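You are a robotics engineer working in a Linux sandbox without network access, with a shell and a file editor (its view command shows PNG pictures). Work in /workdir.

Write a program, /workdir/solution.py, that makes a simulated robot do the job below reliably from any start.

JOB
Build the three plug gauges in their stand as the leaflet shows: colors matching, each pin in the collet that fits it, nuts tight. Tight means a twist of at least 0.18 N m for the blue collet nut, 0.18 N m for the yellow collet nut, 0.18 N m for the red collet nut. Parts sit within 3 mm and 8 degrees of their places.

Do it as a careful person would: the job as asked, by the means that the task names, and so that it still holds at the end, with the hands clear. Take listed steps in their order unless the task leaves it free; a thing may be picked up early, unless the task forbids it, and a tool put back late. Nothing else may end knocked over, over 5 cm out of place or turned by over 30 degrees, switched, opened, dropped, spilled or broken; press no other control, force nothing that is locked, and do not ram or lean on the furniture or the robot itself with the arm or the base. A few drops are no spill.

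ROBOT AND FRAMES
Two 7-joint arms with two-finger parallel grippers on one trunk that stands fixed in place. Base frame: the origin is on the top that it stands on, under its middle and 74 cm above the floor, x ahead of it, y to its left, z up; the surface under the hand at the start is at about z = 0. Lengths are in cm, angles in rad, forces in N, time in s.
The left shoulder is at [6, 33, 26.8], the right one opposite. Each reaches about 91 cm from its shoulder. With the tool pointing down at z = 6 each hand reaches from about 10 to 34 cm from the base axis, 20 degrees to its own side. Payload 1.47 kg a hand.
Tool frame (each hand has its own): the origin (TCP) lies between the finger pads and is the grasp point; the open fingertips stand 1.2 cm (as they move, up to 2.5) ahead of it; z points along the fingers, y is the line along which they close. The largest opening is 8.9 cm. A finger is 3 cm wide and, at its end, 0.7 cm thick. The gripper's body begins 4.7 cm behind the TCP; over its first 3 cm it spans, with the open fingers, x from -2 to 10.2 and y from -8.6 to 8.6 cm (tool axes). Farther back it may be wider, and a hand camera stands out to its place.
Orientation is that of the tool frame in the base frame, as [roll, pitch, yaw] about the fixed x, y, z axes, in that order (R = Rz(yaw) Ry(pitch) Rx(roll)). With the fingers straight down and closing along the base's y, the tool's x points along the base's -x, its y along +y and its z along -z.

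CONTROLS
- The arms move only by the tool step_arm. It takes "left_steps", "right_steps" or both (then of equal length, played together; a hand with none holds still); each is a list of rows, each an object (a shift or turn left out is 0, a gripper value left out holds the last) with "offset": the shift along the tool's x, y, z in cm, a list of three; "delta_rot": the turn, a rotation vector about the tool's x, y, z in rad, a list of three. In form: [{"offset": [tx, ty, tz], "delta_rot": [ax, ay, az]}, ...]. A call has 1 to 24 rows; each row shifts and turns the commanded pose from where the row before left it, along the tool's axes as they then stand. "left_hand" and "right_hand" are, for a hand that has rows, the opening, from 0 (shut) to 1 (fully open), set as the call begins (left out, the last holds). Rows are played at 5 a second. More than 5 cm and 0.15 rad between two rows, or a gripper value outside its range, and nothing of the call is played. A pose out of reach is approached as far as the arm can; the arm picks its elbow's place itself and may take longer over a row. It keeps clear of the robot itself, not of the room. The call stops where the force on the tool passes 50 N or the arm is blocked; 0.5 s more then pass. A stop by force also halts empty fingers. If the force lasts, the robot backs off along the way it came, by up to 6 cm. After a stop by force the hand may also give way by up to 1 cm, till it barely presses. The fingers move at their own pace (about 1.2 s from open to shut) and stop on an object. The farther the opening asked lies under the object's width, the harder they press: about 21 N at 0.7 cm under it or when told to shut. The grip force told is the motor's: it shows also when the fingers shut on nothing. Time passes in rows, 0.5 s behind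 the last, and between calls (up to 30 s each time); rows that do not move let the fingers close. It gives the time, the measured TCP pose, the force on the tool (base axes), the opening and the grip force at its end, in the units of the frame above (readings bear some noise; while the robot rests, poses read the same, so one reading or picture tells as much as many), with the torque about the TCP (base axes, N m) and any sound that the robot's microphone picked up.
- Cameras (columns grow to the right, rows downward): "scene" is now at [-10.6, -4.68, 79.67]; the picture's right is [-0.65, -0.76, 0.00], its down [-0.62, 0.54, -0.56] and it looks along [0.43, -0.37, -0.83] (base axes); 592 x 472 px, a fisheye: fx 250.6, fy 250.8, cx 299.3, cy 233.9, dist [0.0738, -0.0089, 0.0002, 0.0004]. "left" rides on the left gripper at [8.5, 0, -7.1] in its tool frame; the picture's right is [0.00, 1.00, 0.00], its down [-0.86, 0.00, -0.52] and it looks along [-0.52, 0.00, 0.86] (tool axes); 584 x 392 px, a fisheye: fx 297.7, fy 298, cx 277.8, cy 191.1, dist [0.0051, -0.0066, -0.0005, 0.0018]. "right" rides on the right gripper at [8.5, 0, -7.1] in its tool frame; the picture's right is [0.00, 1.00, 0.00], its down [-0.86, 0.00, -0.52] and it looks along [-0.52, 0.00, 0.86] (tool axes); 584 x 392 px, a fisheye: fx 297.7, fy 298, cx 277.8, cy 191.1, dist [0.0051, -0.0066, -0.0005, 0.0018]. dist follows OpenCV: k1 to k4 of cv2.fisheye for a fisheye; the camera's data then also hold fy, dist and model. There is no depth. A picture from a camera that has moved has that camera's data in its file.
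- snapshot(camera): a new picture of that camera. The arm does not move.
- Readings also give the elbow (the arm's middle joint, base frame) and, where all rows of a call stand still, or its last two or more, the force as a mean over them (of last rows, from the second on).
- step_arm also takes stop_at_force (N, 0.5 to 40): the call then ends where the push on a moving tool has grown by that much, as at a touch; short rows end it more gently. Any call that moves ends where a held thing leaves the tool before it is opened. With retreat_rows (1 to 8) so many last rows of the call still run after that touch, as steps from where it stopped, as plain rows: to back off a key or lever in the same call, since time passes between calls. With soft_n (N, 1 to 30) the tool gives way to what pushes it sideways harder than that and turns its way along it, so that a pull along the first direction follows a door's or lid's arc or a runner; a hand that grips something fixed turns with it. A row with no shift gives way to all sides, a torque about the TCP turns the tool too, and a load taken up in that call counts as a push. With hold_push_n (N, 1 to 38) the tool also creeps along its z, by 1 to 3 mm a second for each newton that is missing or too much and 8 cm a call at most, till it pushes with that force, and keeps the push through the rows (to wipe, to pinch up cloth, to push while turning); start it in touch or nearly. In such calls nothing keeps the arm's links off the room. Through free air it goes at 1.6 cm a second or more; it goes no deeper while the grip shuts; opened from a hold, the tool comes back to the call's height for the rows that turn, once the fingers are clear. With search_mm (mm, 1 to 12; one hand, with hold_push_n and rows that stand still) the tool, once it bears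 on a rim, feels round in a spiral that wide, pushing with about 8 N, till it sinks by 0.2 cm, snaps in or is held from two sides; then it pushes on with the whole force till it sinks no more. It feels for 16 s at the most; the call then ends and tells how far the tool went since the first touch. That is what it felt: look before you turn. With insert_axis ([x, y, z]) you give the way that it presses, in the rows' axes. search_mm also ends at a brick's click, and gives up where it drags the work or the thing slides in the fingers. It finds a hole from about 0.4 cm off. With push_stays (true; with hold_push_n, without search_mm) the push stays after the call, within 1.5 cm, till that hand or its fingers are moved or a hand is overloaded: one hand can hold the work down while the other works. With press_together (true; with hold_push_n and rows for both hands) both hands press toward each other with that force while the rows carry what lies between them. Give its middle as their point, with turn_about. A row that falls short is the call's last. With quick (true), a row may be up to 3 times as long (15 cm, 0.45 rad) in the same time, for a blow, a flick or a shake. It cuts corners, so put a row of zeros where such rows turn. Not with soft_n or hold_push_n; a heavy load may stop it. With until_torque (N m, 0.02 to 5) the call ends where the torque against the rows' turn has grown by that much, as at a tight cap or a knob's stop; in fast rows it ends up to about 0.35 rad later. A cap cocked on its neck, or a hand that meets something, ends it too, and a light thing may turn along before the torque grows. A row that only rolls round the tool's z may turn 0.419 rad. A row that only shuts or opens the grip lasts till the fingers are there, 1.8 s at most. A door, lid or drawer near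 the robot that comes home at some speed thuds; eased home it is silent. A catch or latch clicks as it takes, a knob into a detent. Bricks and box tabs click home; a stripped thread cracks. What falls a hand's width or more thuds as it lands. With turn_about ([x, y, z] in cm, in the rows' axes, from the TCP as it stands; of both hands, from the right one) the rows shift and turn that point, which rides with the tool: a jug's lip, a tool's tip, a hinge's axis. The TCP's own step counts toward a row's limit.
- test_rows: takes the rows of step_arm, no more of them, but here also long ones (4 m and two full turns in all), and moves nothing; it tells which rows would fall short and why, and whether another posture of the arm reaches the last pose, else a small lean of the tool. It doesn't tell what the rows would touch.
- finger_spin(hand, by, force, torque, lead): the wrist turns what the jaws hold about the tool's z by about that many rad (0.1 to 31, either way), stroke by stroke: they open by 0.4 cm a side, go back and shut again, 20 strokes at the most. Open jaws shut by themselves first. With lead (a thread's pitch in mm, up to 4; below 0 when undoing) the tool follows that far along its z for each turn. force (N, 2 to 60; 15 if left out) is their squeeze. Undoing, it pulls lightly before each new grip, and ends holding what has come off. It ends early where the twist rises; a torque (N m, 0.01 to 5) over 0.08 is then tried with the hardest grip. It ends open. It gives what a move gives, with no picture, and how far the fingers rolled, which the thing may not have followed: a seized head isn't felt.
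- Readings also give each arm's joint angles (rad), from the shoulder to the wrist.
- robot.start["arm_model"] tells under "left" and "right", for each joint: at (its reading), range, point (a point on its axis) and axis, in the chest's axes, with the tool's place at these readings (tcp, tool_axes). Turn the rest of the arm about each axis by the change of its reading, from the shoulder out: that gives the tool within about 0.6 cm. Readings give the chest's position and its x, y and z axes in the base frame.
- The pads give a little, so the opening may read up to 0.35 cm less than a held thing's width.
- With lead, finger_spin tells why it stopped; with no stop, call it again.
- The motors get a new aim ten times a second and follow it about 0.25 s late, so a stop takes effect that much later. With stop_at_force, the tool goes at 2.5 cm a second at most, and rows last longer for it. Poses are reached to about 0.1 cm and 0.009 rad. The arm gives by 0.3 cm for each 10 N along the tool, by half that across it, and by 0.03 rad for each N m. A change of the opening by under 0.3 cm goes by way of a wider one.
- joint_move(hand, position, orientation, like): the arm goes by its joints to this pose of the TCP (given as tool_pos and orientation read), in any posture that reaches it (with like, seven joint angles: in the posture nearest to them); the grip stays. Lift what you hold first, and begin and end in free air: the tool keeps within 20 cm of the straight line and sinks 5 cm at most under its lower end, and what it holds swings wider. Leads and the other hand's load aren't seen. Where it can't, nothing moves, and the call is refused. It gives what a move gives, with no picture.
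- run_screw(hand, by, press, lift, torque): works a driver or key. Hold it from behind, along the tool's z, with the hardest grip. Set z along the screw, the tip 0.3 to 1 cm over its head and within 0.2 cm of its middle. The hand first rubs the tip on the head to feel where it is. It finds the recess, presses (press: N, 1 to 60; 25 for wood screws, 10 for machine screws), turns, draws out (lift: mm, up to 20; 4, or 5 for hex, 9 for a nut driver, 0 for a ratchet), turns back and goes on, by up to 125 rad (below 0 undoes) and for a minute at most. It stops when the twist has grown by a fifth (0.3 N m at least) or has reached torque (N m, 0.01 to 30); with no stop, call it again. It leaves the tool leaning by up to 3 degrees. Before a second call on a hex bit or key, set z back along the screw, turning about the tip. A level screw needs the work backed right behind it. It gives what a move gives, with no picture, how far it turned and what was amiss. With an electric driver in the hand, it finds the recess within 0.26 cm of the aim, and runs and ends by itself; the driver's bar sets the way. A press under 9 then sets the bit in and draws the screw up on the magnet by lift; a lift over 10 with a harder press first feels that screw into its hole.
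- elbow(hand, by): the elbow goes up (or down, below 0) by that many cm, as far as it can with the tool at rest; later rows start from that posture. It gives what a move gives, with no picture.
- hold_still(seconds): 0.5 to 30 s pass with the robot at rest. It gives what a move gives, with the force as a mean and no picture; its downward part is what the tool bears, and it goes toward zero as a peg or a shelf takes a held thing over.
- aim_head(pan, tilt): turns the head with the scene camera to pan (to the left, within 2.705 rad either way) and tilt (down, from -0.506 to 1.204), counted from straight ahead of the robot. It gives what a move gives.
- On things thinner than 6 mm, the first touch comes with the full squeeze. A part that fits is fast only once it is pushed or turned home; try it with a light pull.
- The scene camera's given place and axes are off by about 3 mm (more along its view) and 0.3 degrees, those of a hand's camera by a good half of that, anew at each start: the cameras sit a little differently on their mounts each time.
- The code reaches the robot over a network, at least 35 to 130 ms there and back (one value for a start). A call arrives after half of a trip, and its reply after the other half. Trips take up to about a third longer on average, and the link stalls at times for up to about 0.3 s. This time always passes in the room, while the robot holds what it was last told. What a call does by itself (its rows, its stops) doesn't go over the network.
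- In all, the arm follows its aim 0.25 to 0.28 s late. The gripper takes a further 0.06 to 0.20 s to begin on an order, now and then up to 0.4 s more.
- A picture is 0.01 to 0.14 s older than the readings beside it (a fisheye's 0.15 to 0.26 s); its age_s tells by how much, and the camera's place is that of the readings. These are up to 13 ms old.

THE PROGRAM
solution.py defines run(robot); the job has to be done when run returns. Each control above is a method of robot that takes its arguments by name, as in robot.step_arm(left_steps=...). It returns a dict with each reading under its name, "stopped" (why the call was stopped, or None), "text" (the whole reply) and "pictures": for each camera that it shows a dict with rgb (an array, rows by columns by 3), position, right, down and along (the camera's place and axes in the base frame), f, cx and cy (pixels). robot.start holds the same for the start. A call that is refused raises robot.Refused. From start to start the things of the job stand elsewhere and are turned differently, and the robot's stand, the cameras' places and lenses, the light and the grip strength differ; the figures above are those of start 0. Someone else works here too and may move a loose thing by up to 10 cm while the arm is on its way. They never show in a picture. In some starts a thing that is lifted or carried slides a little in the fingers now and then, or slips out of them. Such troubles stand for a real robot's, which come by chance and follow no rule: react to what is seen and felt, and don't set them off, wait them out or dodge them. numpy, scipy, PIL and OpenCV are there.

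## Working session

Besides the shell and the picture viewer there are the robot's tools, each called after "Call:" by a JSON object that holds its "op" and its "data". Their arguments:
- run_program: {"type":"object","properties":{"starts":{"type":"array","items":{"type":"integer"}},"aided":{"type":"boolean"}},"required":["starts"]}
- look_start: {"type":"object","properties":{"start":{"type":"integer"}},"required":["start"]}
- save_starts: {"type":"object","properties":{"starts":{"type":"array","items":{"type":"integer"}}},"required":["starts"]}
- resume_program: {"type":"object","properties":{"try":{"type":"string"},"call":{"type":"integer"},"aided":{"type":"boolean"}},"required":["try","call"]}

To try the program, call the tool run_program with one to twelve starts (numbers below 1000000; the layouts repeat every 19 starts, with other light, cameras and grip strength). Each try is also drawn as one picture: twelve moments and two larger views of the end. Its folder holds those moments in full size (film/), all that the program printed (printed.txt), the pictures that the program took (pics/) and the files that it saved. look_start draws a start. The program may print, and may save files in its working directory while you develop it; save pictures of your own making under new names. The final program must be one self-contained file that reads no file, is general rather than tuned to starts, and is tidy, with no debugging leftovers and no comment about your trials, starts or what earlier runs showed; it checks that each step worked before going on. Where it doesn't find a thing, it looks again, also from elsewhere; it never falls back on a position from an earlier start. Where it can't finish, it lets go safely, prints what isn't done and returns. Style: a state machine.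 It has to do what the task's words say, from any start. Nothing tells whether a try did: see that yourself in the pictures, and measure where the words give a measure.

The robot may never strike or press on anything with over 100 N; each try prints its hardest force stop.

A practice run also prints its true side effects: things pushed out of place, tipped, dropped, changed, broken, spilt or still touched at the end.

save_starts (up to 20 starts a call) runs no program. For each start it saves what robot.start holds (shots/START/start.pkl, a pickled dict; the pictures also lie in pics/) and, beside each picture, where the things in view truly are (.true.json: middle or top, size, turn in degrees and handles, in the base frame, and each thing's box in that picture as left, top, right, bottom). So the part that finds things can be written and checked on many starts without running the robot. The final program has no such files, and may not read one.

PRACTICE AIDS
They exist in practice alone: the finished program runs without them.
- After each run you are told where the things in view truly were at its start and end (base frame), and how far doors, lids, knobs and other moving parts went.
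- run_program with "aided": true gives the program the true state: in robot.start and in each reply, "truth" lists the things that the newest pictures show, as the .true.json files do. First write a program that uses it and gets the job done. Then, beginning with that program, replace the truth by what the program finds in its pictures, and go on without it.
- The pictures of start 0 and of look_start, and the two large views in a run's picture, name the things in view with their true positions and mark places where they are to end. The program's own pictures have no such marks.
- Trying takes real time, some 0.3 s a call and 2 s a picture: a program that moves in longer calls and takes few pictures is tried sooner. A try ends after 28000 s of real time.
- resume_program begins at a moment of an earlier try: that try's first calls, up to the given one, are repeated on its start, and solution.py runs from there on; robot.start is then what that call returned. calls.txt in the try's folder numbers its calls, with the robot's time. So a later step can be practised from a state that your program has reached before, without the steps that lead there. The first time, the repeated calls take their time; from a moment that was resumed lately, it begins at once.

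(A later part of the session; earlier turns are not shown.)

```bash
cd /workdir; cat src/00* src/05* src/10* src/20* src/25*
```

```text
"""Builds the three plug gauges in their stand, in the order of the leaflet."""

import collections
import contextlib
import copy
import itertools

import cv2
import numpy as np
from scipy import ndimage, spatial
from scipy.spatial.transform import Rotation

BORES = {"blue": 0.8, "yellow": 1.0, "red": 1.2}  # cm, as printed on the stand and the leaflet
TWIST = 0.26      # N m put on a nut; 0.18 is tight
PITCH = 0.15      # cm, of the nuts' thread
NUT_HOME = 8.4    # height of a tight nut's foot

MAX_OPENING = 8.9
WRIST = 24.7      # from the TCP back to the wrist
SHOULDER = 26.8
UPPER_ARM, FOREARM, WRIST_OFFSET = 29.8, 35.1, 7.6
REST_POSTURE = [-0.4, -0.5, 0.0, 2.1, -0.3, 1.7, -2.1]
SLACK = 1.8       # by how much the fingers open wider than a part
ROOMY = 2.0       # a gap that is wide enough for any move
LIFT = 3.3        # a part is carried this high, just clear of the small parts, where the way is free
PATIENCE = 10     # setbacks with one part before it is given up
STILL = {"offset": [0.0, 0.0, 0.0]}
# ----------------------------------------------------------------------------
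# Geometry: poses, the fisheye camera and convex solids
# ----------------------------------------------------------------------------

def unit(v):
    v = np.asarray(v, float)
    return v / (np.linalg.norm(v, axis=-1, keepdims=True) + 1e-12)


def wrap(angle, period=2 * np.pi):
    return (angle + period / 2) % period - period / 2


def turn(x=0.0, y=0.0, z=0.0):
    """Rotation matrix of a rotation vector."""
    return Rotation.from_rotvec([x, y, z]).as_matrix()


def rotvec(matrix):
    return Rotation.from_matrix(matrix).as_rotvec()


class Pose:
    """A rigid frame: position p (cm) and axes R."""

    def __init__(self, p=(0, 0, 0), R=None):
        self.p = np.array(p, float)
        self.R = np.eye(3) if R is None else np.array(R, float)

    def __matmul__(self, other):
        return Pose(self.p + self.R @ other.p, self.R @ other.R)

    def inverse(self):
        return Pose(-self.R.T @ self.p, self.R.T)

    def apply(self, points):
        return np.asarray(points, float) @ self.R.T + self.p

    def local(self, points):
        return (np.asarray(points, float) - self.p) @ self.R

    def shifted(self, x=0.0, y=0.0, z=0.0):
        return Pose(self.p + [x, y, z], self.R)

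    def at_height(self, z):
        return Pose([self.p[0], self.p[1], z], self.R)

    def nudged(self, step):
        """Shifted by step[:3] and turned by step[3:], along the parent's axes."""
        return Pose(self.p + step[:3], turn(*step[3:]) @ self.R)

    @property
    def yaw(self):
        """Heading, taken from the y axis so that it also serves for a tool."""
        return np.arctan2(-self.R[0, 1], self.R[1, 1])

    @property
    def lean(self):
        """Of a tool from straight down, positive with the camera on the upper side."""
        return np.arctan2(self.R[2, 0], -self.R[2, 2])

    def angle_to(self, other):
        return np.linalg.norm(rotvec(self.R.T @ other.R))


def upright(x, y, z=0.0, yaw=0.0):
    return Pose([x, y, z], turn(z=yaw))


def tool_down(x, y, z, yaw=0.0, lean=0.0):
    """Fingers down; at yaw 0 the camera is on the robot's side and looks ahead."""
    return Pose([x, y, z], turn(z=yaw) @ np.diag([-1.0, 1.0, -1.0]) @ turn(y=lean))


class View:
    """A picture and the fisheye camera that took it."""

    def __init__(self, picture, pose=None):
        self.rgb = np.ascontiguousarray(picture["rgb"]).astype(np.float32)
        axes = np.array([picture["right"], picture["down"], picture["along"]], float).T
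        self.pose = pose or Pose(picture["position"], Rotation.from_matrix(axes).as_matrix())
        self.focal = np.array([picture["f"], picture.get("fy", picture["f"])], float)
        self.centre = np.array([picture["cx"], picture["cy"]], float)
        self.fisheye = picture.get("model") == "fisheye"
        self.dist = np.array(picture["dist"][:4], float) if self.fisheye else np.zeros(4)
        self.size = np.array(self.rgb.shape[1::-1])
        self.blockers = []

    def _stretch(self, angle):
        if not self.fisheye:
            return np.tan(np.minimum(angle, 1.5)) / angle
        a, k = angle * angle, self.dist
        return 1 + a * (k[0] + a * (k[1] + a * (k[2] + a * k[3])))

    def project(self, points, pose=None):
        q = (pose or self.pose).local(points)
        radius = np.hypot(q[..., 0], q[..., 1]) + 1e-9
        angle = np.arctan2(radius, q[..., 2])
        scale = angle * self._stretch(angle) / radius
        return q[..., :2] * scale[..., None] * self.focal + self.centre

    def rays(self, pixels):
        m = (np.asarray(pixels, float) - self.centre) / self.focal
        radius = np.linalg.norm(m, axis=-1) + 1e-9
        angle = radius if self.fisheye else np.arctan(radius)
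        for _ in range(6 * self.fisheye):
            angle = radius / self._stretch(angle)
        side = m * (np.sin(angle) / radius)[..., None]
        return np.concatenate([side, np.cos(angle)[..., None]], -1) @ self.pose.R.T

    def on_level(self, pixels, z):
        rays = self.rays(pixels)
        return self.pose.p + rays * ((z - self.pose.p[2]) / np.minimum(rays[..., 2], -1e-3))[..., None]

    def inside(self, pixels, margin=3):
        within = np.all((pixels >= margin) & (pixels <= self.size - 1 - margin), axis=-1)
        return within & (np.linalg.norm((pixels - self.centre) / self.focal, axis=-1) < 1.03)

    def sample(self, image, pixels):
        flat = np.asarray(pixels, np.float32).reshape(-1, pixels.shape[-2], 2)
        values = cv2.remap(image, flat[..., 0], flat[..., 1], cv2.INTER_LINEAR,
                           borderMode=cv2.BORDER_REPLICATE)
        return values.reshape(pixels.shape[:-1] + image.shape[2:])

    def hidden(self, points):
        """Which points lie behind one of the known blockers."""
        result = np.zeros(len(points), bool)
        for pose, solids in self.blockers:
            eye, local = pose.local(self.pose.p), pose.local(points)
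            for solid in solids:
                result |= solid.entry(eye, local) < 0.995
        return result


class Solid:
    """The convex body between two rings of corners, both anticlockwise from above."""

    def __init__(self, low, high):
        low, high = np.array(low, float), np.array(high, float)
        n = len(low)
        ring, after = np.arange(n), (np.arange(n) + 1) % n
        sides = unit(np.cross(low[after] - low, high - low))
        cap = unit(np.cross(low[1] - low[0], low[2] - low[1]))
        self.corners = np.vstack([low, high])
        self.normals = np.vstack([sides, -cap, cap])
        self.offsets = np.sum(self.normals * np.vstack([low, low[0], high[0]]), axis=1)
        self.starts = np.vstack([low, high, low[after]])
        self.ends = np.vstack([low[after], high[after], high[after]])
        self.faces = np.column_stack([np.tile(ring, 3), np.r_[[n] * n, [n + 1] * n, after]])

    def contour(self, eye, spacing):
        """Points on the outline as seen from eye, and the outward direction at each."""
        facing = self.normals @ eye > self.offsets
        edges = np.flatnonzero(facing[self.faces[:, 0]] != facing[self.faces[:, 1]])
        points, along, index = points_along(self.starts[edges], self.ends[edges], spacing)
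        outward = unit(np.cross(along, points - eye))
        side = np.sum(outward * self.normals[self.faces[edges][index]].sum(axis=1), axis=1)
        return points, outward * np.sign(side)[:, None], along

    def entry(self, eye, points):
        """Where the ray from eye (0) through each point (1) enters; inf if it misses."""
        slope = (points - eye) @ self.normals.T
        reach = (self.offsets - self.normals @ eye) / np.where(np.abs(slope) < 1e-9, 1e-9, slope)
        enter = np.where(slope < 0, reach, 0.0).max(axis=1)
        leave = np.where(slope >= 0, reach, np.inf).min(axis=1)
        return np.where(enter < leave, enter, np.inf)

    def surface(self, spacing):
        """Points spread over the sides and the top."""
        low, high = np.split(self.corners, 2)
        rings = [low + (high - low) * share for share in spaced(np.linalg.norm(high - low, axis=1).max(), spacing)]
        middle = high.mean(axis=0)
        rings += [middle + (high - middle) * share
                  for share in spaced(np.abs(self.normals[:-2] @ middle - self.offsets[:-2]).max(), spacing)[:-1]]
        points = np.vstack([np.vstack([corners, points_along(corners, np.roll(corners, -1, axis=0), spacing / 2)[0]])
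                            for corners in rings])
        return points[np.unique(np.round(points / spacing / 0.7), axis=0, return_index=True)[1]]

    def distance(self, points):
        """How far the points are outside (a little too low near the edges)."""
        return (points @ self.normals.T - self.offsets).max(axis=-1)


def spaced(length, spacing):
    """Shares from 0 to 1 that cut a length into steps of at most spacing."""
    return np.linspace(0, 1, int(np.ceil(length / spacing)) + 1)


def points_along(starts, ends, spacing):
    """Evenly spread points on segments, their directions and the segment of each."""
    counts = np.maximum(1, np.round(np.linalg.norm(ends - starts, axis=1) / spacing)).astype(int)
    index = np.repeat(np.arange(len(starts)), counts)
    share = (np.arange(len(index)) - np.repeat(np.cumsum(counts) - counts, counts) + 0.5) / counts[index]
    return starts[index] + (ends - starts)[index] * share[:, None], unit(ends - starts)[index], index


def ring(width, z, sides=32, at=(0, 0)):
    """A regular polygon, `width` across its flats, with a corner on the x axis."""
    angles = np.arange(sides) * 2 * np.pi / sides
    radius = width / 2 / np.cos(np.pi / sides) ** (1 if sides < 12 else 0.67)
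    return np.column_stack([at[0] + radius * np.cos(angles), at[1] + radius * np.sin(angles), np.full(sides, z)])


def column(width, z0, z1, sides=32, at=(0, 0), top_width=None):
    return Solid(ring(width, z0, sides, at), ring(top_width or width, z1, sides, at))


def rectangle(x0, x1, y0, y1, z):
    return np.array([[x0, y0, z], [x1, y0, z], [x1, y1, z], [x0, y1, z]], float)


def box(x0, x1, y0, y1, z0, z1):
    return Solid(rectangle(x0, x1, y0, y1, z0), rectangle(x0, x1, y0, y1, z1))


# ----------------------------------------------------------------------------
# Fitting the outline of a known shape to the edges in pictures
# ----------------------------------------------------------------------------

class Shape:
    """Solids whose joint outline shows, and level polygons that show from where they run anticlockwise."""

    def __init__(self, solids, marks=(), plain=(), spacing=0.15):
        self.solids, self.marks, self.plain = list(solids), list(marks), list(plain)
        self.spacing = spacing
        self.body = self.solids + self.plain

    def edges(self, eye):
        """Visible edge points, their outward directions and their tangents."""
        found = []
        for solid in self.solids:
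            points, outward, along = solid.contour(eye, self.spacing)
            keep = np.ones(len(points), bool)
            for other in self.body:
                if other is not solid:
                    entry = other.entry(eye, points + 0.03 * outward)
                    keep &= np.isinf(entry) if other in self.solids else entry > 0.995
            found.append((points[keep], outward[keep], along[keep]))
        for mark in self.marks:
            normal = unit(np.cross(mark[1] - mark[0], mark[2] - mark[1]))
            if unit(eye - mark[0]) @ normal > 0.2:
                points, along, _ = points_along(mark, np.roll(mark, -1, axis=0), self.spacing)
                keep = np.all([solid.entry(eye, points + 0.1 * normal) > 0.995 for solid in self.body], axis=0)
                found.append((points[keep], np.cross(along[keep], normal), along[keep]))
        return [np.vstack(part) for part in zip(*found)]


class Edges:
    """The edges of one picture that lie next to a shape's projected outline."""

    def __init__(self, view, camera, shape, pose, reach):
        points, outward, along = shape.edges(pose.local(camera.p))
        world = pose.apply(points)
        pixels = view.project(world, camera)
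        self.total = len(points)
        keep = view.inside(pixels, reach + 2) & ~view.hidden(world)
        points, outward, along, pixels = points[keep], outward[keep], along[keep], pixels[keep]
        tangent = view.project(pose.apply(points + 0.02 * along), camera) - pixels
        normal = unit(tangent[:, ::-1] * [1, -1])
        beside = view.project(pose.apply(points + 0.02 * outward), camera) - pixels
        normal *= np.sign(np.sum(normal * beside, axis=1))[:, None]
        self.points, self.normal = points, normal
        self.pixels, self.weight = pixels, np.zeros(len(points))
        if len(points):
            self._search(view, reach)

    def _search(self, view, reach):
        steps = np.arange(-reach - 1, reach + 1.01, 0.5)
        line = self.pixels[:, None] + steps[:, None] * self.normal[:, None]
        aside = self.normal[:, None, ::-1] * [1, -1]
        profile = sum(view.sample(view.rgb, line + k * aside) for k in (-1, 0, 1)) / 3
        slope = np.linalg.norm(profile[:, 2:] - profile[:, :-2], axis=2)
        slope = ndimage.gaussian_filter1d(slope, 0.8, axis=1, mode="nearest")
        left, mid, right = slope[:, :-2], slope[:, 1:-1], slope[:, 2:]
        where = steps[2:-2]
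        score = mid * ((mid > left) & (mid >= right)) * np.exp(-0.5 * (where / reach) ** 2)
        rows, best = np.arange(len(score)), score.argmax(axis=1)
        a, b, c = left[rows, best], mid[rows, best], right[rows, best]
        shift = where[best] + 0.25 * np.clip((c - a) / np.maximum(2 * b - a - c, 1e-6), -1, 1)
        self.pixels = self.pixels + shift[:, None] * self.normal
        self.weight = (score[rows, best] > 0) * np.clip((b - 2.0) / 8.0, 0, 1)

    def misfit(self, view, camera, pose):
        return np.sum((view.project(pose.apply(self.points), camera) - self.pixels) * self.normal, axis=1)


class Fit:
    """Adjusts parameters, about zero with the given spread, till outlines meet edges.

    arrange(parameters) lists (view, camera pose, shape, shape pose).
    """

    def __init__(self, arrange, spread, reaches=(4, 3, 2, 2), start=None):
        spread = np.r_[spread, 0.3]  # the last one: pixels by which blur fattens a shape
        x = np.r_[np.zeros(len(spread) - 1) if start is None else start, 0.0]
        for reach in reaches:
            edges = [Edges(*item, reach) for item in arrange(x[:-1])]
            trust = np.concatenate([e.weight for e in edges])

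            def misfit(x):
                return x[-1] + np.concatenate([e.misfit(view, camera, pose) for e, (view, camera, _, pose)
                                               in zip(edges, arrange(x[:-1]))])

            error = misfit(x)
            slopes = np.column_stack([(misfit(x + step) - error) * 1e3 for step in np.diag(spread) / 1e3])
            step = np.zeros(len(x))
            for width in (reach, reach / 2, reach / 4):
                weight = trust / (1 + ((error + slopes @ step) / width) ** 2) ** 2
                normal = slopes.T @ (slopes * weight[:, None]) + np.eye(len(x))
                step = -np.linalg.solve(normal, slopes.T @ (weight * error) + x / spread)
            x = x + step * spread
        error = misfit(x)
        self.x = x[:-1]
        self.support = float(np.sum(trust * (np.abs(error) < 0.8))) / max(len(error), 1)
        self.seen = len(error) / max(sum(e.total for e in edges), 1)


def best_fit(arrange, spread, starts, reaches=(4, 3, 2, 2)):
    """The best of the fits from several starts."""
    return max((Fit(arrange, spread, reaches, start) for start in starts), key=lambda fit: fit.support)


# ----------------------------------------------------------------------------
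# The things of the job (cm). A part's frame is at its foot, z along its axis.
# ----------------------------------------------------------------------------

def standing(pose):
    return abs(pose.R[2, 2]) > 0.7


def heading(pose):
    """Which way the axis of a lying part points."""
    return np.arctan2(pose.R[1, 2], pose.R[0, 2])


class Part:
    """A part of one gauge: its shape, how it is held, where it goes, and where it is."""

    def __init__(self, colour, name, solids, marks, zone, pinch, mouth, seat, painted=None, sides=0, slope=0.0):
        self.colour, self.name, self.sides = colour, name, sides
        self.tint = "steel" if name == "pin" else colour
        self.shape = Shape(solids, marks, spacing=0.12)
        self.coarse = Shape(solids, spacing=0.3)
        self.paint = Shape(painted or solids, spacing=0.3)
        self.points = np.vstack([solid.surface(0.5) for solid in solids])
        self.corners = np.vstack([solid.corners for solid in solids])
        self.corners[self.corners[:, 2] < 0.15, 2] = 0.0
        self.height = self.corners[:, 2].max()
        self.middle = np.array([0, 0, self.height / 2])
        self.zone = zone    # the stretch of its axis on which the pads bear
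        self.pinch = pinch  # and the point on the axis that is best held 1 cm deep in them
        self.mouth = mouth  # the foot's height over the table where it starts to go in
        self.seat = seat    # and where it is home
        self.slope = slope  # of its axis when it lies
        self.pose = None    # as long as it hasn't been found
        self.doubtful = False  # it has to be looked at from close by before it is taken
        self.seated = self.held = False
        self.leads = []     # places at which to look for it if it is missing
        self.tried = []     # tool poses that have been used on it
        self.setbacks = 0

    def __str__(self):
        return f"{self.colour} {self.name}"

    def width(self, hold):
        """Between the pads of a tool that has this pose in its frame."""
        return np.ptp(self.corners @ hold.R[:, 1])

    def floor(self, pose):
        return pose.apply(self.corners)[:, 2].min()

    def resting(self, axes, spot):
        """Its pose with these axes when it rests with its middle over a spot."""
        pose = Pose(-axes @ self.middle, axes)
        return pose.shifted(*spot).shifted(z=-self.floor(pose))

    def lying(self, yaw):
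        return turn(z=yaw) @ turn(y=np.pi / 2 - self.slope) @ turn(z=np.pi / 2)

    def rests(self):
        """Its axes in all the ways in which it can rest on a level top."""
        yaws = np.linspace(0, 2 * np.pi, int(max(16, 4.5 * self.height)), endpoint=False)
        upturned = [] if self.name == "pin" else [turn(y=np.pi)]
        return [np.eye(3)] + upturned + [self.lying(yaw) for yaw in yaws]

    def levelled(self, pose):
        """The exact rest that a measured pose comes close to, if there is one."""
        spot = np.r_[pose.apply(self.middle)[:2], min(LEVELS, key=lambda z: abs(z - self.floor(pose)))]
        for axes in (turn(z=pose.yaw), turn(z=pose.yaw) @ turn(y=np.pi), self.lying(heading(pose))):
            if self.apart(self.resting(axes, spot), pose) < 0.3:
                return self.resting(axes, spot)
        return pose

    def apart(self, pose, other):
        """How far its ends move from one pose to the other."""
        ends = np.array([[0, 0, 0], 2 * self.middle])
        return np.linalg.norm(pose.apply(ends) - other.apply(ends), axis=1).max()

    def aspects(self, pose):
        """The poses that are all the same to it: either end of a lying pin may become its foot."""
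        if self.name == "pin" and not standing(pose):
            return [pose, pose @ Pose(2 * self.middle, turn(x=np.pi))]
        return [pose]


def gauge_parts(colour):
    """The parts of one gauge, in the order in which they go in."""
    bore, grip = BORES[colour], column(2.38, 0.1, 5.85, 6)
    return [Part(colour, "handle", [grip, column(2.28, 5.85, 8.05), column(2.28, 8.05, 8.2, top_width=2.08)],
                 [ring(1.62, 8.13)], zone=(0.2, 5.8), pinch=4.7, mouth=3.8, seat=1.2,
                 painted=[grip, column(2.28, 5.85, 6.7)], sides=6),
            Part(colour, "collet", [column(1.57, 0.08, 2.05), column(2.06, 2.05, 2.87)],
                 [ring(bore + 0.04, 2.81), ring(bore + 0.04, 0.14)[::-1]],
                 zone=(2.05, 2.85), pinch=2.2, mouth=9.4, seat=7.38, slope=0.122),
            Part(colour, "pin", [column(bore, 0.05, PIN_LENGTH)], [],
                 zone=(0.1, 6.25), pinch=5.4, mouth=10.25, seat=7.2),
            Part(colour, "nut", [column(3.14, 0.04, 1.87), column(3.04, 1.87, 2.22, top_width=2.82)],
                 [ring(bore + 0.3, 2.19), ring(2.4, 0.07)[::-1]], zone=(0.05, 1.85), pinch=1.37, mouth=13.6, seat=8.85)]


PIN_LENGTH = 6.35
SOCKETS = (8.0, 0.0, -8.0)  # along the stand's y; its x points away from the labels
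PLATE = box(-4.2, 3.0, -13.2, 13.2, 0.0, 1.2)
STAND = Shape([column(4.0, 1.2, 3.8, 6, at=(0, y)) for y in SOCKETS],
              [rectangle(-3.9, -2.7, y + y0, y + y1, 1.22) for y in SOCKETS for y0, y1 in ((-2.7, 0.9), (0.95, 2.8))],
              plain=[PLATE], spacing=0.3)
SWATCH = box(-3.9, -2.7, 0.95, 2.8, 1.2, 1.22)  # the colour on a label, from its socket

HOLES = (-4.5, 0.0, 4.5)  # along the pin block's x
HOLE_FLOOR = 0.5
BLOCK = box(-7.2, 7.2, -2.5, 2.5, 0.0, 2.6)
LEAFLET = Solid(rectangle(-9.7, 9.7, -21, 21, 0.0), rectangle(-0.3, 0.3, -21, 21, 26.5))
HEAD_POST = [column(10.4, 0, 4.6), column(7.5, 4.6, 9), box(-12, 7.5, -2.7, 2.7, 9, 11.1),
             Solid(ring(4.6, 11, at=(-1.5, 0)), ring(4.6, 60, at=(-12.5, 0)))]
ARM_BASE = [column(12.8, 0, 2), column(10, 2, 17), column(13, 17, 33)]
LEVELS = (0.0, 1.2, 2.6, 3.8)  # of the table, the stand's plate, the block and the sockets


def block_shape(holes):
    """The pin block with pins in it; holes tells the hole of each pin by its colour."""
    pins = [column(BORES[colour], 2.6, HOLE_FLOOR + PIN_LENGTH, at=(x, 0)) for colour, x in holes.items()]
    return Shape(pins, [BLOCK.corners[4:]], plain=[BLOCK], spacing=0.2)
```

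```bash
cd /workdir; cat src/30* src/35*
```

```text
# ----------------------------------------------------------------------------
# The arms
# ----------------------------------------------------------------------------

class Trouble(Exception):
    """A step did not work; the state machine decides how to go on."""


class Link:
    """The robot's controls, with the newest readings kept."""

    def __init__(self, robot):
        self.robot, self.readings = robot, robot.start

    def __call__(self, control, **arguments):
        try:
            reply = getattr(self.robot, control)(**arguments)
        except self.robot.Refused as refusal:
            raise Trouble(f"{control} was refused: {refusal}") from None
        if "left_tool_pos" in reply:
            self.readings = reply
        return reply


def fingertips(opening):
    """How far the fingertips stand ahead of the TCP."""
    return np.sqrt(5.5 ** 2 - (opening / 2 - 0.9) ** 2) - 2.99


def hand_boxes(opening):
    """The room that the gripper takes in its tool frame, as rows of x0, x1, y0, y1, z0, z1."""
    half, tip = opening / 2, fingertips(opening)
    finger = [(1.5, 0.0, 0.8, tip - 1.2, tip), (1.5, 0.0, 1.4, tip - 3.2, tip - 1.2),
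              (1.7, 0.0, 2.8, tip - 4.4, tip - 3.2), (1.9, 0.0, 4.2, tip - 7.6, tip - 4.4)]
    boxes = [[-x, x, *sorted((side * (half + y0), side * (half + y1))), z0, z1]
             for side in (-1, 1) for x, y0, y1, z0, z1 in finger]
    span = max(half + 4.2, 5.6)
    return np.array(boxes + [[-2.0, 2.0, -span, span, -11.0, -4.7], [0.0, 10.2, -4.6, 4.6, -11.0, -4.7],
                             [-4.0, 4.0, -5.2, 5.2, -19.0, -7.7], [-6.0, 6.0, -6.0, 6.0, -30.0, -19.0]])


class Arm:
    """One arm with its gripper and its camera."""

    def __init__(self, link, name):
        self.link, self.name = link, name
        model = link.robot.start["arm_model"][name]
        self.base = np.array(model["point"][0][:2], float)
        self.side = np.sign(self.base[1])
        self.wrist_sense = -np.sign(np.dot(model["axis"][6], model["tool_axes"][2]))
        self.mount = self.pose.inverse() @ View(link.robot.start["pictures"][name]).pose

    def reading(self, what):
        return self.link.readings[f"{self.name}_{what}"]

    @property
    def pose(self):
        axes = Rotation.from_euler("xyz", self.reading("orientation")).as_matrix()
        return Pose(self.reading("tool_pos"), axes)

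    @property
    def opening(self):
        return float(self.reading("opening"))

    def polar(self, point):
        """Distance and bearing of a point from this arm's base."""
        x, y = point[:2] - self.base
        return np.hypot(x, y), np.arctan2(y, x)

    def limbs(self, pose):
        """The arm at a tool pose with its elbow up: the elbow, the wrist, the forearm's roll, the hand's twist."""
        shoulder, axis = np.r_[self.base, SHOULDER], pose.R[:, 2]
        flange = pose.apply([0, 0, -WRIST])
        offset = unit((flange - shoulder) * [1, 1, 0])
        for _ in range(3):
            wrist = flange - WRIST_OFFSET * offset
            reach, line = np.linalg.norm(wrist - shoulder), unit(wrist - shoulder)
            along, hinge = (UPPER_ARM ** 2 - FOREARM ** 2 + reach ** 2) / (2 * reach), unit([line[1], -line[0], 0])
            elbow = shoulder + along * line + np.sqrt(max(UPPER_ARM ** 2 - along ** 2, 0)) * np.cross(hinge, line)
            forearm = unit(wrist - elbow - 0.22 * np.cross(hinge, wrist - elbow))
            offset = unit(forearm - axis * (forearm @ axis))
        roll = np.arccos(np.clip(np.cross(axis, offset) @ hinge, -1, 1))
        return elbow, wrist, roll, np.arctan2(offset @ pose.R[:, 1], offset @ pose.R[:, 0])

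    def strain(self, pose):
        """How awkward a pose is for the arm: 0 is easy, inf out of the question."""
        reach = np.linalg.norm(pose.apply([0, 0, -WRIST]) - [*self.base, SHOULDER])
        if not 16 < reach < 73:
            return np.inf
        roll, twist = np.abs(self.limbs(pose)[2:])
        if roll > 1.9 or twist > 2.7:
            return np.inf
        return max(25 - reach, 0) / 3 + max(reach - 58, 0) / 5 + 3 * max(twist - 2.2, 0) + 3 * max(roll - 1.2, 0)

    def forearm_gap(self, pose, points):
        """How far the forearm stays from these points, its own base aside."""
        elbow, wrist = self.limbs(pose)[:2]
        points = points[(points[:, 2] > wrist[2] - 8) & (np.linalg.norm(points[:, :2] - self.base, axis=1) > 8)]
        along = np.clip((points - wrist) @ (elbow - wrist) / FOREARM ** 2, 0, 1)
        return np.linalg.norm(points - wrist - np.outer(along, elbow - wrist), axis=1).min(initial=np.inf) - 5.0

    def stance(self, radius, outward, z, swivel, lean=0.0):
        """A tool pose given about the base, mirrored for the two arms."""
        bearing = self.side * outward
        x, y = self.base + radius * np.array([np.cos(bearing), np.sin(bearing)])
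        return tool_down(x, y, z, bearing + self.side * swivel, lean)

    def sweep(self, start, goal, nearest=22, step=8.0):
        """Poses from start to goal that pass in front of the base and stay within the wrist's range."""
        (r0, a0), (r1, a1) = self.polar(start.p), self.polar(goal.p)
        twist = self.limbs(start)[3]
        if np.allclose(start.p[:2], self.pose.p[:2]) and start.angle_to(self.pose) < 0.01:
            joint = self.wrist_sense * self.reading("joint angles")[6]
            twist = joint + wrap(twist - joint)
        spin = a1 - a0 + self.limbs(goal)[3] - twist
        spin += wrap(goal.yaw - start.yaw - spin)
        lean0, lean1 = turn(z=-start.yaw) @ start.R, turn(z=-goal.yaw) @ goal.R
        span = np.clip(abs(a1 - a0), 1e-3, 3.0)
        count = int(np.clip(max(span / 0.25, abs(spin) / 0.8, np.linalg.norm(goal.p - start.p) / step), 1, 12))
        poses = []
        for share in np.arange(1, count) / count:
            radius = np.sin(span) / (np.sin(span * (1 - share)) / r0 + np.sin(span * share) / r1)
            radius, bearing = max(radius, nearest), a0 + (a1 - a0) * share
            x, y = self.base + radius * np.array([np.cos(bearing), np.sin(bearing)])
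            lean = lean0 @ turn(*rotvec(lean0.T @ lean1) * share)
            poses.append(Pose([x, y, start.p[2] + (goal.p[2] - start.p[2]) * share],
                              turn(z=start.yaw + spin * share) @ lean))
        return poses + [goal]

    def rows(self, goals, stride, twist=0.14):
        rows, start = [], self.pose
        for goal in goals:
            shift, spin = goal.p - start.p, rotvec(start.R.T @ goal.R)
            count = int(max(1, np.ceil(np.linalg.norm(shift) / stride), np.ceil(np.linalg.norm(spin) / twist)))
            for k in range(count):
                offset = (start.R @ turn(*spin * k / count)).T @ shift / count
                rows.append({"offset": offset.tolist(), "delta_rot": (spin / count).tolist()})
            start = goal
        return rows

    def reaches(self, goals):
        """Whether the arm can follow these poses, as far as one test goes."""
        rows = self.rows(goals, 400, 4)[:24]
        count = np.sum(np.cumsum([np.linalg.norm(row["delta_rot"]) for row in rows]) < 12.4)
        reply = self.link("test_rows", **{f"{self.name}_steps": rows[:count]})
        return "every row is in reach" in reply["text"]

    def play(self, rows, opening=None, **options):
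        """Plays rows; returns why they were stopped, if they were."""
        if opening is not None:
            options[f"{self.name}_hand"] = float(np.clip(opening / MAX_OPENING, 0, 1))
        for first in range(0, len(rows), 24):
            stopped = self.link("step_arm", **{f"{self.name}_steps": rows[first:first + 24]}, **options)["stopped"]
            if stopped:
                return stopped
        return None

    def move(self, goals, stride=4.0, rest=0, **options):
        stopped = self.play(self.rows(goals, stride) + [STILL] * rest, **options)
        if stopped or np.linalg.norm(self.pose.p - goals[-1].p) > 1.5 or self.pose.angle_to(goals[-1]) > 0.08:
            raise Trouble(f"the {self.name} arm did not get there ({stopped or 'out of reach'})")

    def settle(self, goal, tolerance=0.07):
        """Corrects in small steps till the tool stands at goal."""
        for _ in range(5):
            if np.linalg.norm((goal.p - self.pose.p) * [1, 1, 0.4]) < tolerance and self.pose.angle_to(goal) < 0.012:
                break
            self.move([goal], stride=0.6, rest=1)

    def shift(self, offset, stride=1.0, **options):
        """A straight move along the base's axes; returns why it was stopped, if it was."""
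        return self.play(self.rows([self.pose.shifted(*offset)], stride), **options)

    def grip(self, opening):
        self.play([STILL] * 3, opening=opening)
        for _ in range(4):
            before = self.opening
            self.play([STILL])
            if abs(self.opening - before) < 0.06:
                break

    def straighten(self):
        """Brings the elbow up over the shoulder, with the tool where it is."""
        if np.abs(np.subtract(self.reading("joint angles"), REST_POSTURE)[:3]).max() > 0.6:
            with contextlib.suppress(Trouble):
                self.link("joint_move", hand=self.name, position=self.reading("tool_pos"),
                          orientation=self.reading("orientation"), like=REST_POSTURE)

    def look(self):
        """A picture from the resting hand, with its fingers marked as hiding things."""
        self.play([STILL] * 2)
        picture = self.link("snapshot", camera=self.name)["pictures"][self.name]
        view = View(picture, self.pose @ self.mount)
        view.tool = self.pose
        fingers = hand_boxes(self.opening)[:9] + [-0.1, 0.1, -0.03, 0.03, -0.1, 0.1]
        view.blockers = [(view.tool, [box(*limits) for limits in fingers])]
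        return view


# ----------------------------------------------------------------------------
# Reading pictures: colours against the table top, footprints and parts
# ----------------------------------------------------------------------------

def lattice(x0, x1, y0, y1, step):
    x, y = np.meshgrid(np.arange(x0, x1 + 1e-6, step), np.arange(y0, y1 + 1e-6, step), indexing="ij")
    return np.stack([x, y, np.zeros_like(x)], axis=-1)


def around(reach):
    """Level shifts of up to this reach."""
    return lattice(-reach, reach, -reach, reach, reach / 5).reshape(-1, 3)


CELL = 0.4
CELLS = lattice(-16, 76, -88, 88, CELL)


class Sight:
    """What a picture shows pixel by pixel: the tints of the parts, and what is not bare table."""

    def __init__(self, view):
        self.view = view
        smooth = cv2.GaussianBlur(view.rgb, (0, 0), 0.6)
        pixels = view.project(lattice(0, 50, -55, 55, 1.5).reshape(-1, 3))
        pixels = pixels[view.inside(pixels)]
        if len(pixels) < 50:
            pixels = view.centre + lattice(-150, 150, -150, 50, 10)[..., :2].reshape(-1, 2)
        sample = view.sample(smooth, pixels) + 1
        sample = sample[sample[:, 1] >= 0.6 * np.percentile(sample[:, 1], 75)]
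        table = np.median(sample[:, 1]) * np.median(sample / sample[:, 1:2], axis=0)
        level = np.log(smooth / table.astype(np.float32) + 0.06)
        red, blue, light = level[..., 0] - level[..., 1], level[..., 2] - level[..., 1], level[..., 1]
        strange = np.maximum.reduce([blue - red / 2, np.abs(red) / 2, -blue / 4]) + np.maximum(-light - 0.6, 0)
        self.strange = ndimage.grey_closing(np.clip((strange - 0.01) / 0.05, 0, 1), 3)
        shares = {"red": np.minimum(red, 0.6 + 2 * blue) / 0.6, "yellow": np.minimum(-blue, 0.8 - red) / 0.5,
                  "blue": np.minimum(blue - red - 0.15, 2 * blue - 0.2) / 0.45}
        self.tints = {name: np.clip(2 * share - 0.5, 0, 1) for name, share in shares.items()}
        other = ndimage.grey_dilation(np.maximum.reduce([light < -1.1, *self.tints.values()]), 5)
        self.tints["steel"] = self.strange * (1 - other)

    def afresh(self):
        """A copy from which things can be struck."""
        sight = copy.copy(self)
        sight.tints = {name: image.copy() for name, image in self.tints.items()}
        return sight

    def view_of(self, part):
        """The picture in which a loose part's outline is best found: for steel, one without highlights."""
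        view = copy.copy(self.view)
        if part.tint == "steel":
            view.rgb = np.dstack([ndimage.grey_opening(view.rgb.mean(axis=2), 7), 40 * self.strange]).astype(np.float32)
        return view

    def at(self, image, points, outside=0.0):
        """The values of one of these images at points in space."""
        pixels = self.view.project(points)
        return np.where(self.view.inside(pixels), self.view.sample(image, pixels), outside)

    def strike(self, tints, solids, pose):
        """Takes a thing that is accounted for out of the pictures of these tints."""
        mask = np.zeros(self.strange.shape, np.uint8)
        for solid in solids:
            points = pose.apply(np.vstack([solid.corners, points_along(solid.starts, solid.ends, 3.0)[0]]))
            points = points[unit(self.view.pose.local(points))[:, 2] > 0.3]
            if len(points) > 2:
                cv2.fillConvexPoly(mask, cv2.convexHull(np.round(self.view.project(points)).astype(np.int32)), 1)
        free = 1 - cv2.dilate(mask, np.ones((5, 5), np.uint8))
        for tint in tints:
            self.tints[tint] *= free

    def match(self, part, pose, shifts):
        """For a part at each shift: how well its tint fills its outline and no more, and how much is in sight."""
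        view, eye = self.view, pose.local(self.view.pose.p)
        middle = pose.apply(part.middle)
        moves = view.project(middle + shifts[:, None]) - view.project(middle)
        shares = []
        for shape, margin in ((part.paint, -0.3), (part.coarse, 0.35)):
            points, outward, _ = shape.edges(eye)
            pixels = view.project(pose.apply(points + margin * outward)) + moves
            inside, tinted = view.inside(pixels), view.sample(self.tints[part.tint], pixels)
            told = np.minimum(1 - view.sample(self.strange, pixels) + tinted, 1)
            shares.append((np.mean(inside * tinted, axis=1), np.mean(inside * told, axis=1)))
        (within, seen), (beyond, seen_beyond) = shares
        return within / np.maximum(seen, 0.75) - beyond / np.maximum(seen_beyond, 0.75), seen


def rate(sights, part, pose, shifts):
    """The shift at which a part fits all the pictures best: its score (to 1), its share in sight, its pose."""
    middle = pose.apply(part.middle)
    sights = [sight for sight in sights if sight.view.inside(sight.view.project(middle), -20)]
    if not sights:
        return 0.0, 0.0, pose
    scores, seen = np.transpose([sight.match(part, pose, shifts) for sight in sights], (1, 0, 2))
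    weights = seen ** 2 / [[np.linalg.norm(sight.view.pose.p - middle)] for sight in sights] + 1e-9
    score = np.average(scores, axis=0, weights=weights)
    best = np.argmax(score - 0.01 * np.linalg.norm(shifts, axis=1))
    return score[best], seen[:, best].max(), pose.shifted(*shifts[best])


def chart(sights, z):
    """A map at a height: 0 where some picture shows bare table through it, 1 where none does, 0.5 if unseen."""
    least = np.min([sight.at(sight.strange, CELLS + [0, 0, z], np.inf) for sight in sights], axis=0)
    return np.where(np.isinf(least), 0.5, least).astype(np.float32)


def find_rectangles(cells, solid, yaws, count=1):
    """Where the foot of a solid stands out best in a map: scores and poses."""
    low, high = solid.corners.min(axis=0), solid.corners.max(axis=0)
    half = np.ceil((np.linalg.norm(solid.corners[:, :2], axis=1).max() + 1.5) / CELL) * CELL
    window = lattice(-half, half, -half, half, CELL)
    scores = []
    for yaw in yaws:
        local = upright(0, 0, 0, yaw).local(window)
        beyond = np.maximum(low - local, local - high)[..., :2].max(axis=-1)
        inner = np.clip(0.5 - beyond / CELL, 0, 1)
        rim = np.clip(0.5 - (beyond - 1.2) / CELL, 0, 1) - inner
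        scores.append(cv2.filter2D(cells, -1, (inner / inner.sum() - rim / rim.sum()).astype(np.float32)))
    score, turns, found = np.max(scores, axis=0), np.argmax(scores, axis=0), []
    for _ in range(count):
        cell = np.unravel_index(score.argmax(), score.shape)
        found.append((score[cell], upright(*CELLS[cell], yaws[turns[cell]])))
        score[np.linalg.norm(CELLS - CELLS[cell], axis=-1) < half / 2] = 0
    return found


def fit_on_table(views, shape, pose, reaches=(6, 4, 3, 2)):
    """Slides and turns a shape till it fits the pictures: its pose and the fit."""
    def moved(x):
        return pose.nudged([x[0], x[1], 0, 0, 0, x[2]])

    fit = Fit(lambda x: [(view, view.pose, shape, moved(x)) for view in views], [0.5, 0.5, 0.05], reaches)
    return moved(fit.x), fit


def fit_part(views, part, pose, freedom, reach=5):
    """Shifts and turns a part about its middle, in the ways that are free, till it fits: its pose and the support."""
    def moved(x):
        return (pose @ Pose(part.middle)).nudged(x * freedom) @ Pose(-part.middle)

    fit = Fit(lambda x: [(view, view.pose, part.shape, moved(x)) for view in views],
              [0.3, 0.3, 0.1, 0.03, 0.03, 0.15], (reach, min(reach, 4), 3, 2, 2))
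    return moved(fit.x), fit.support
```

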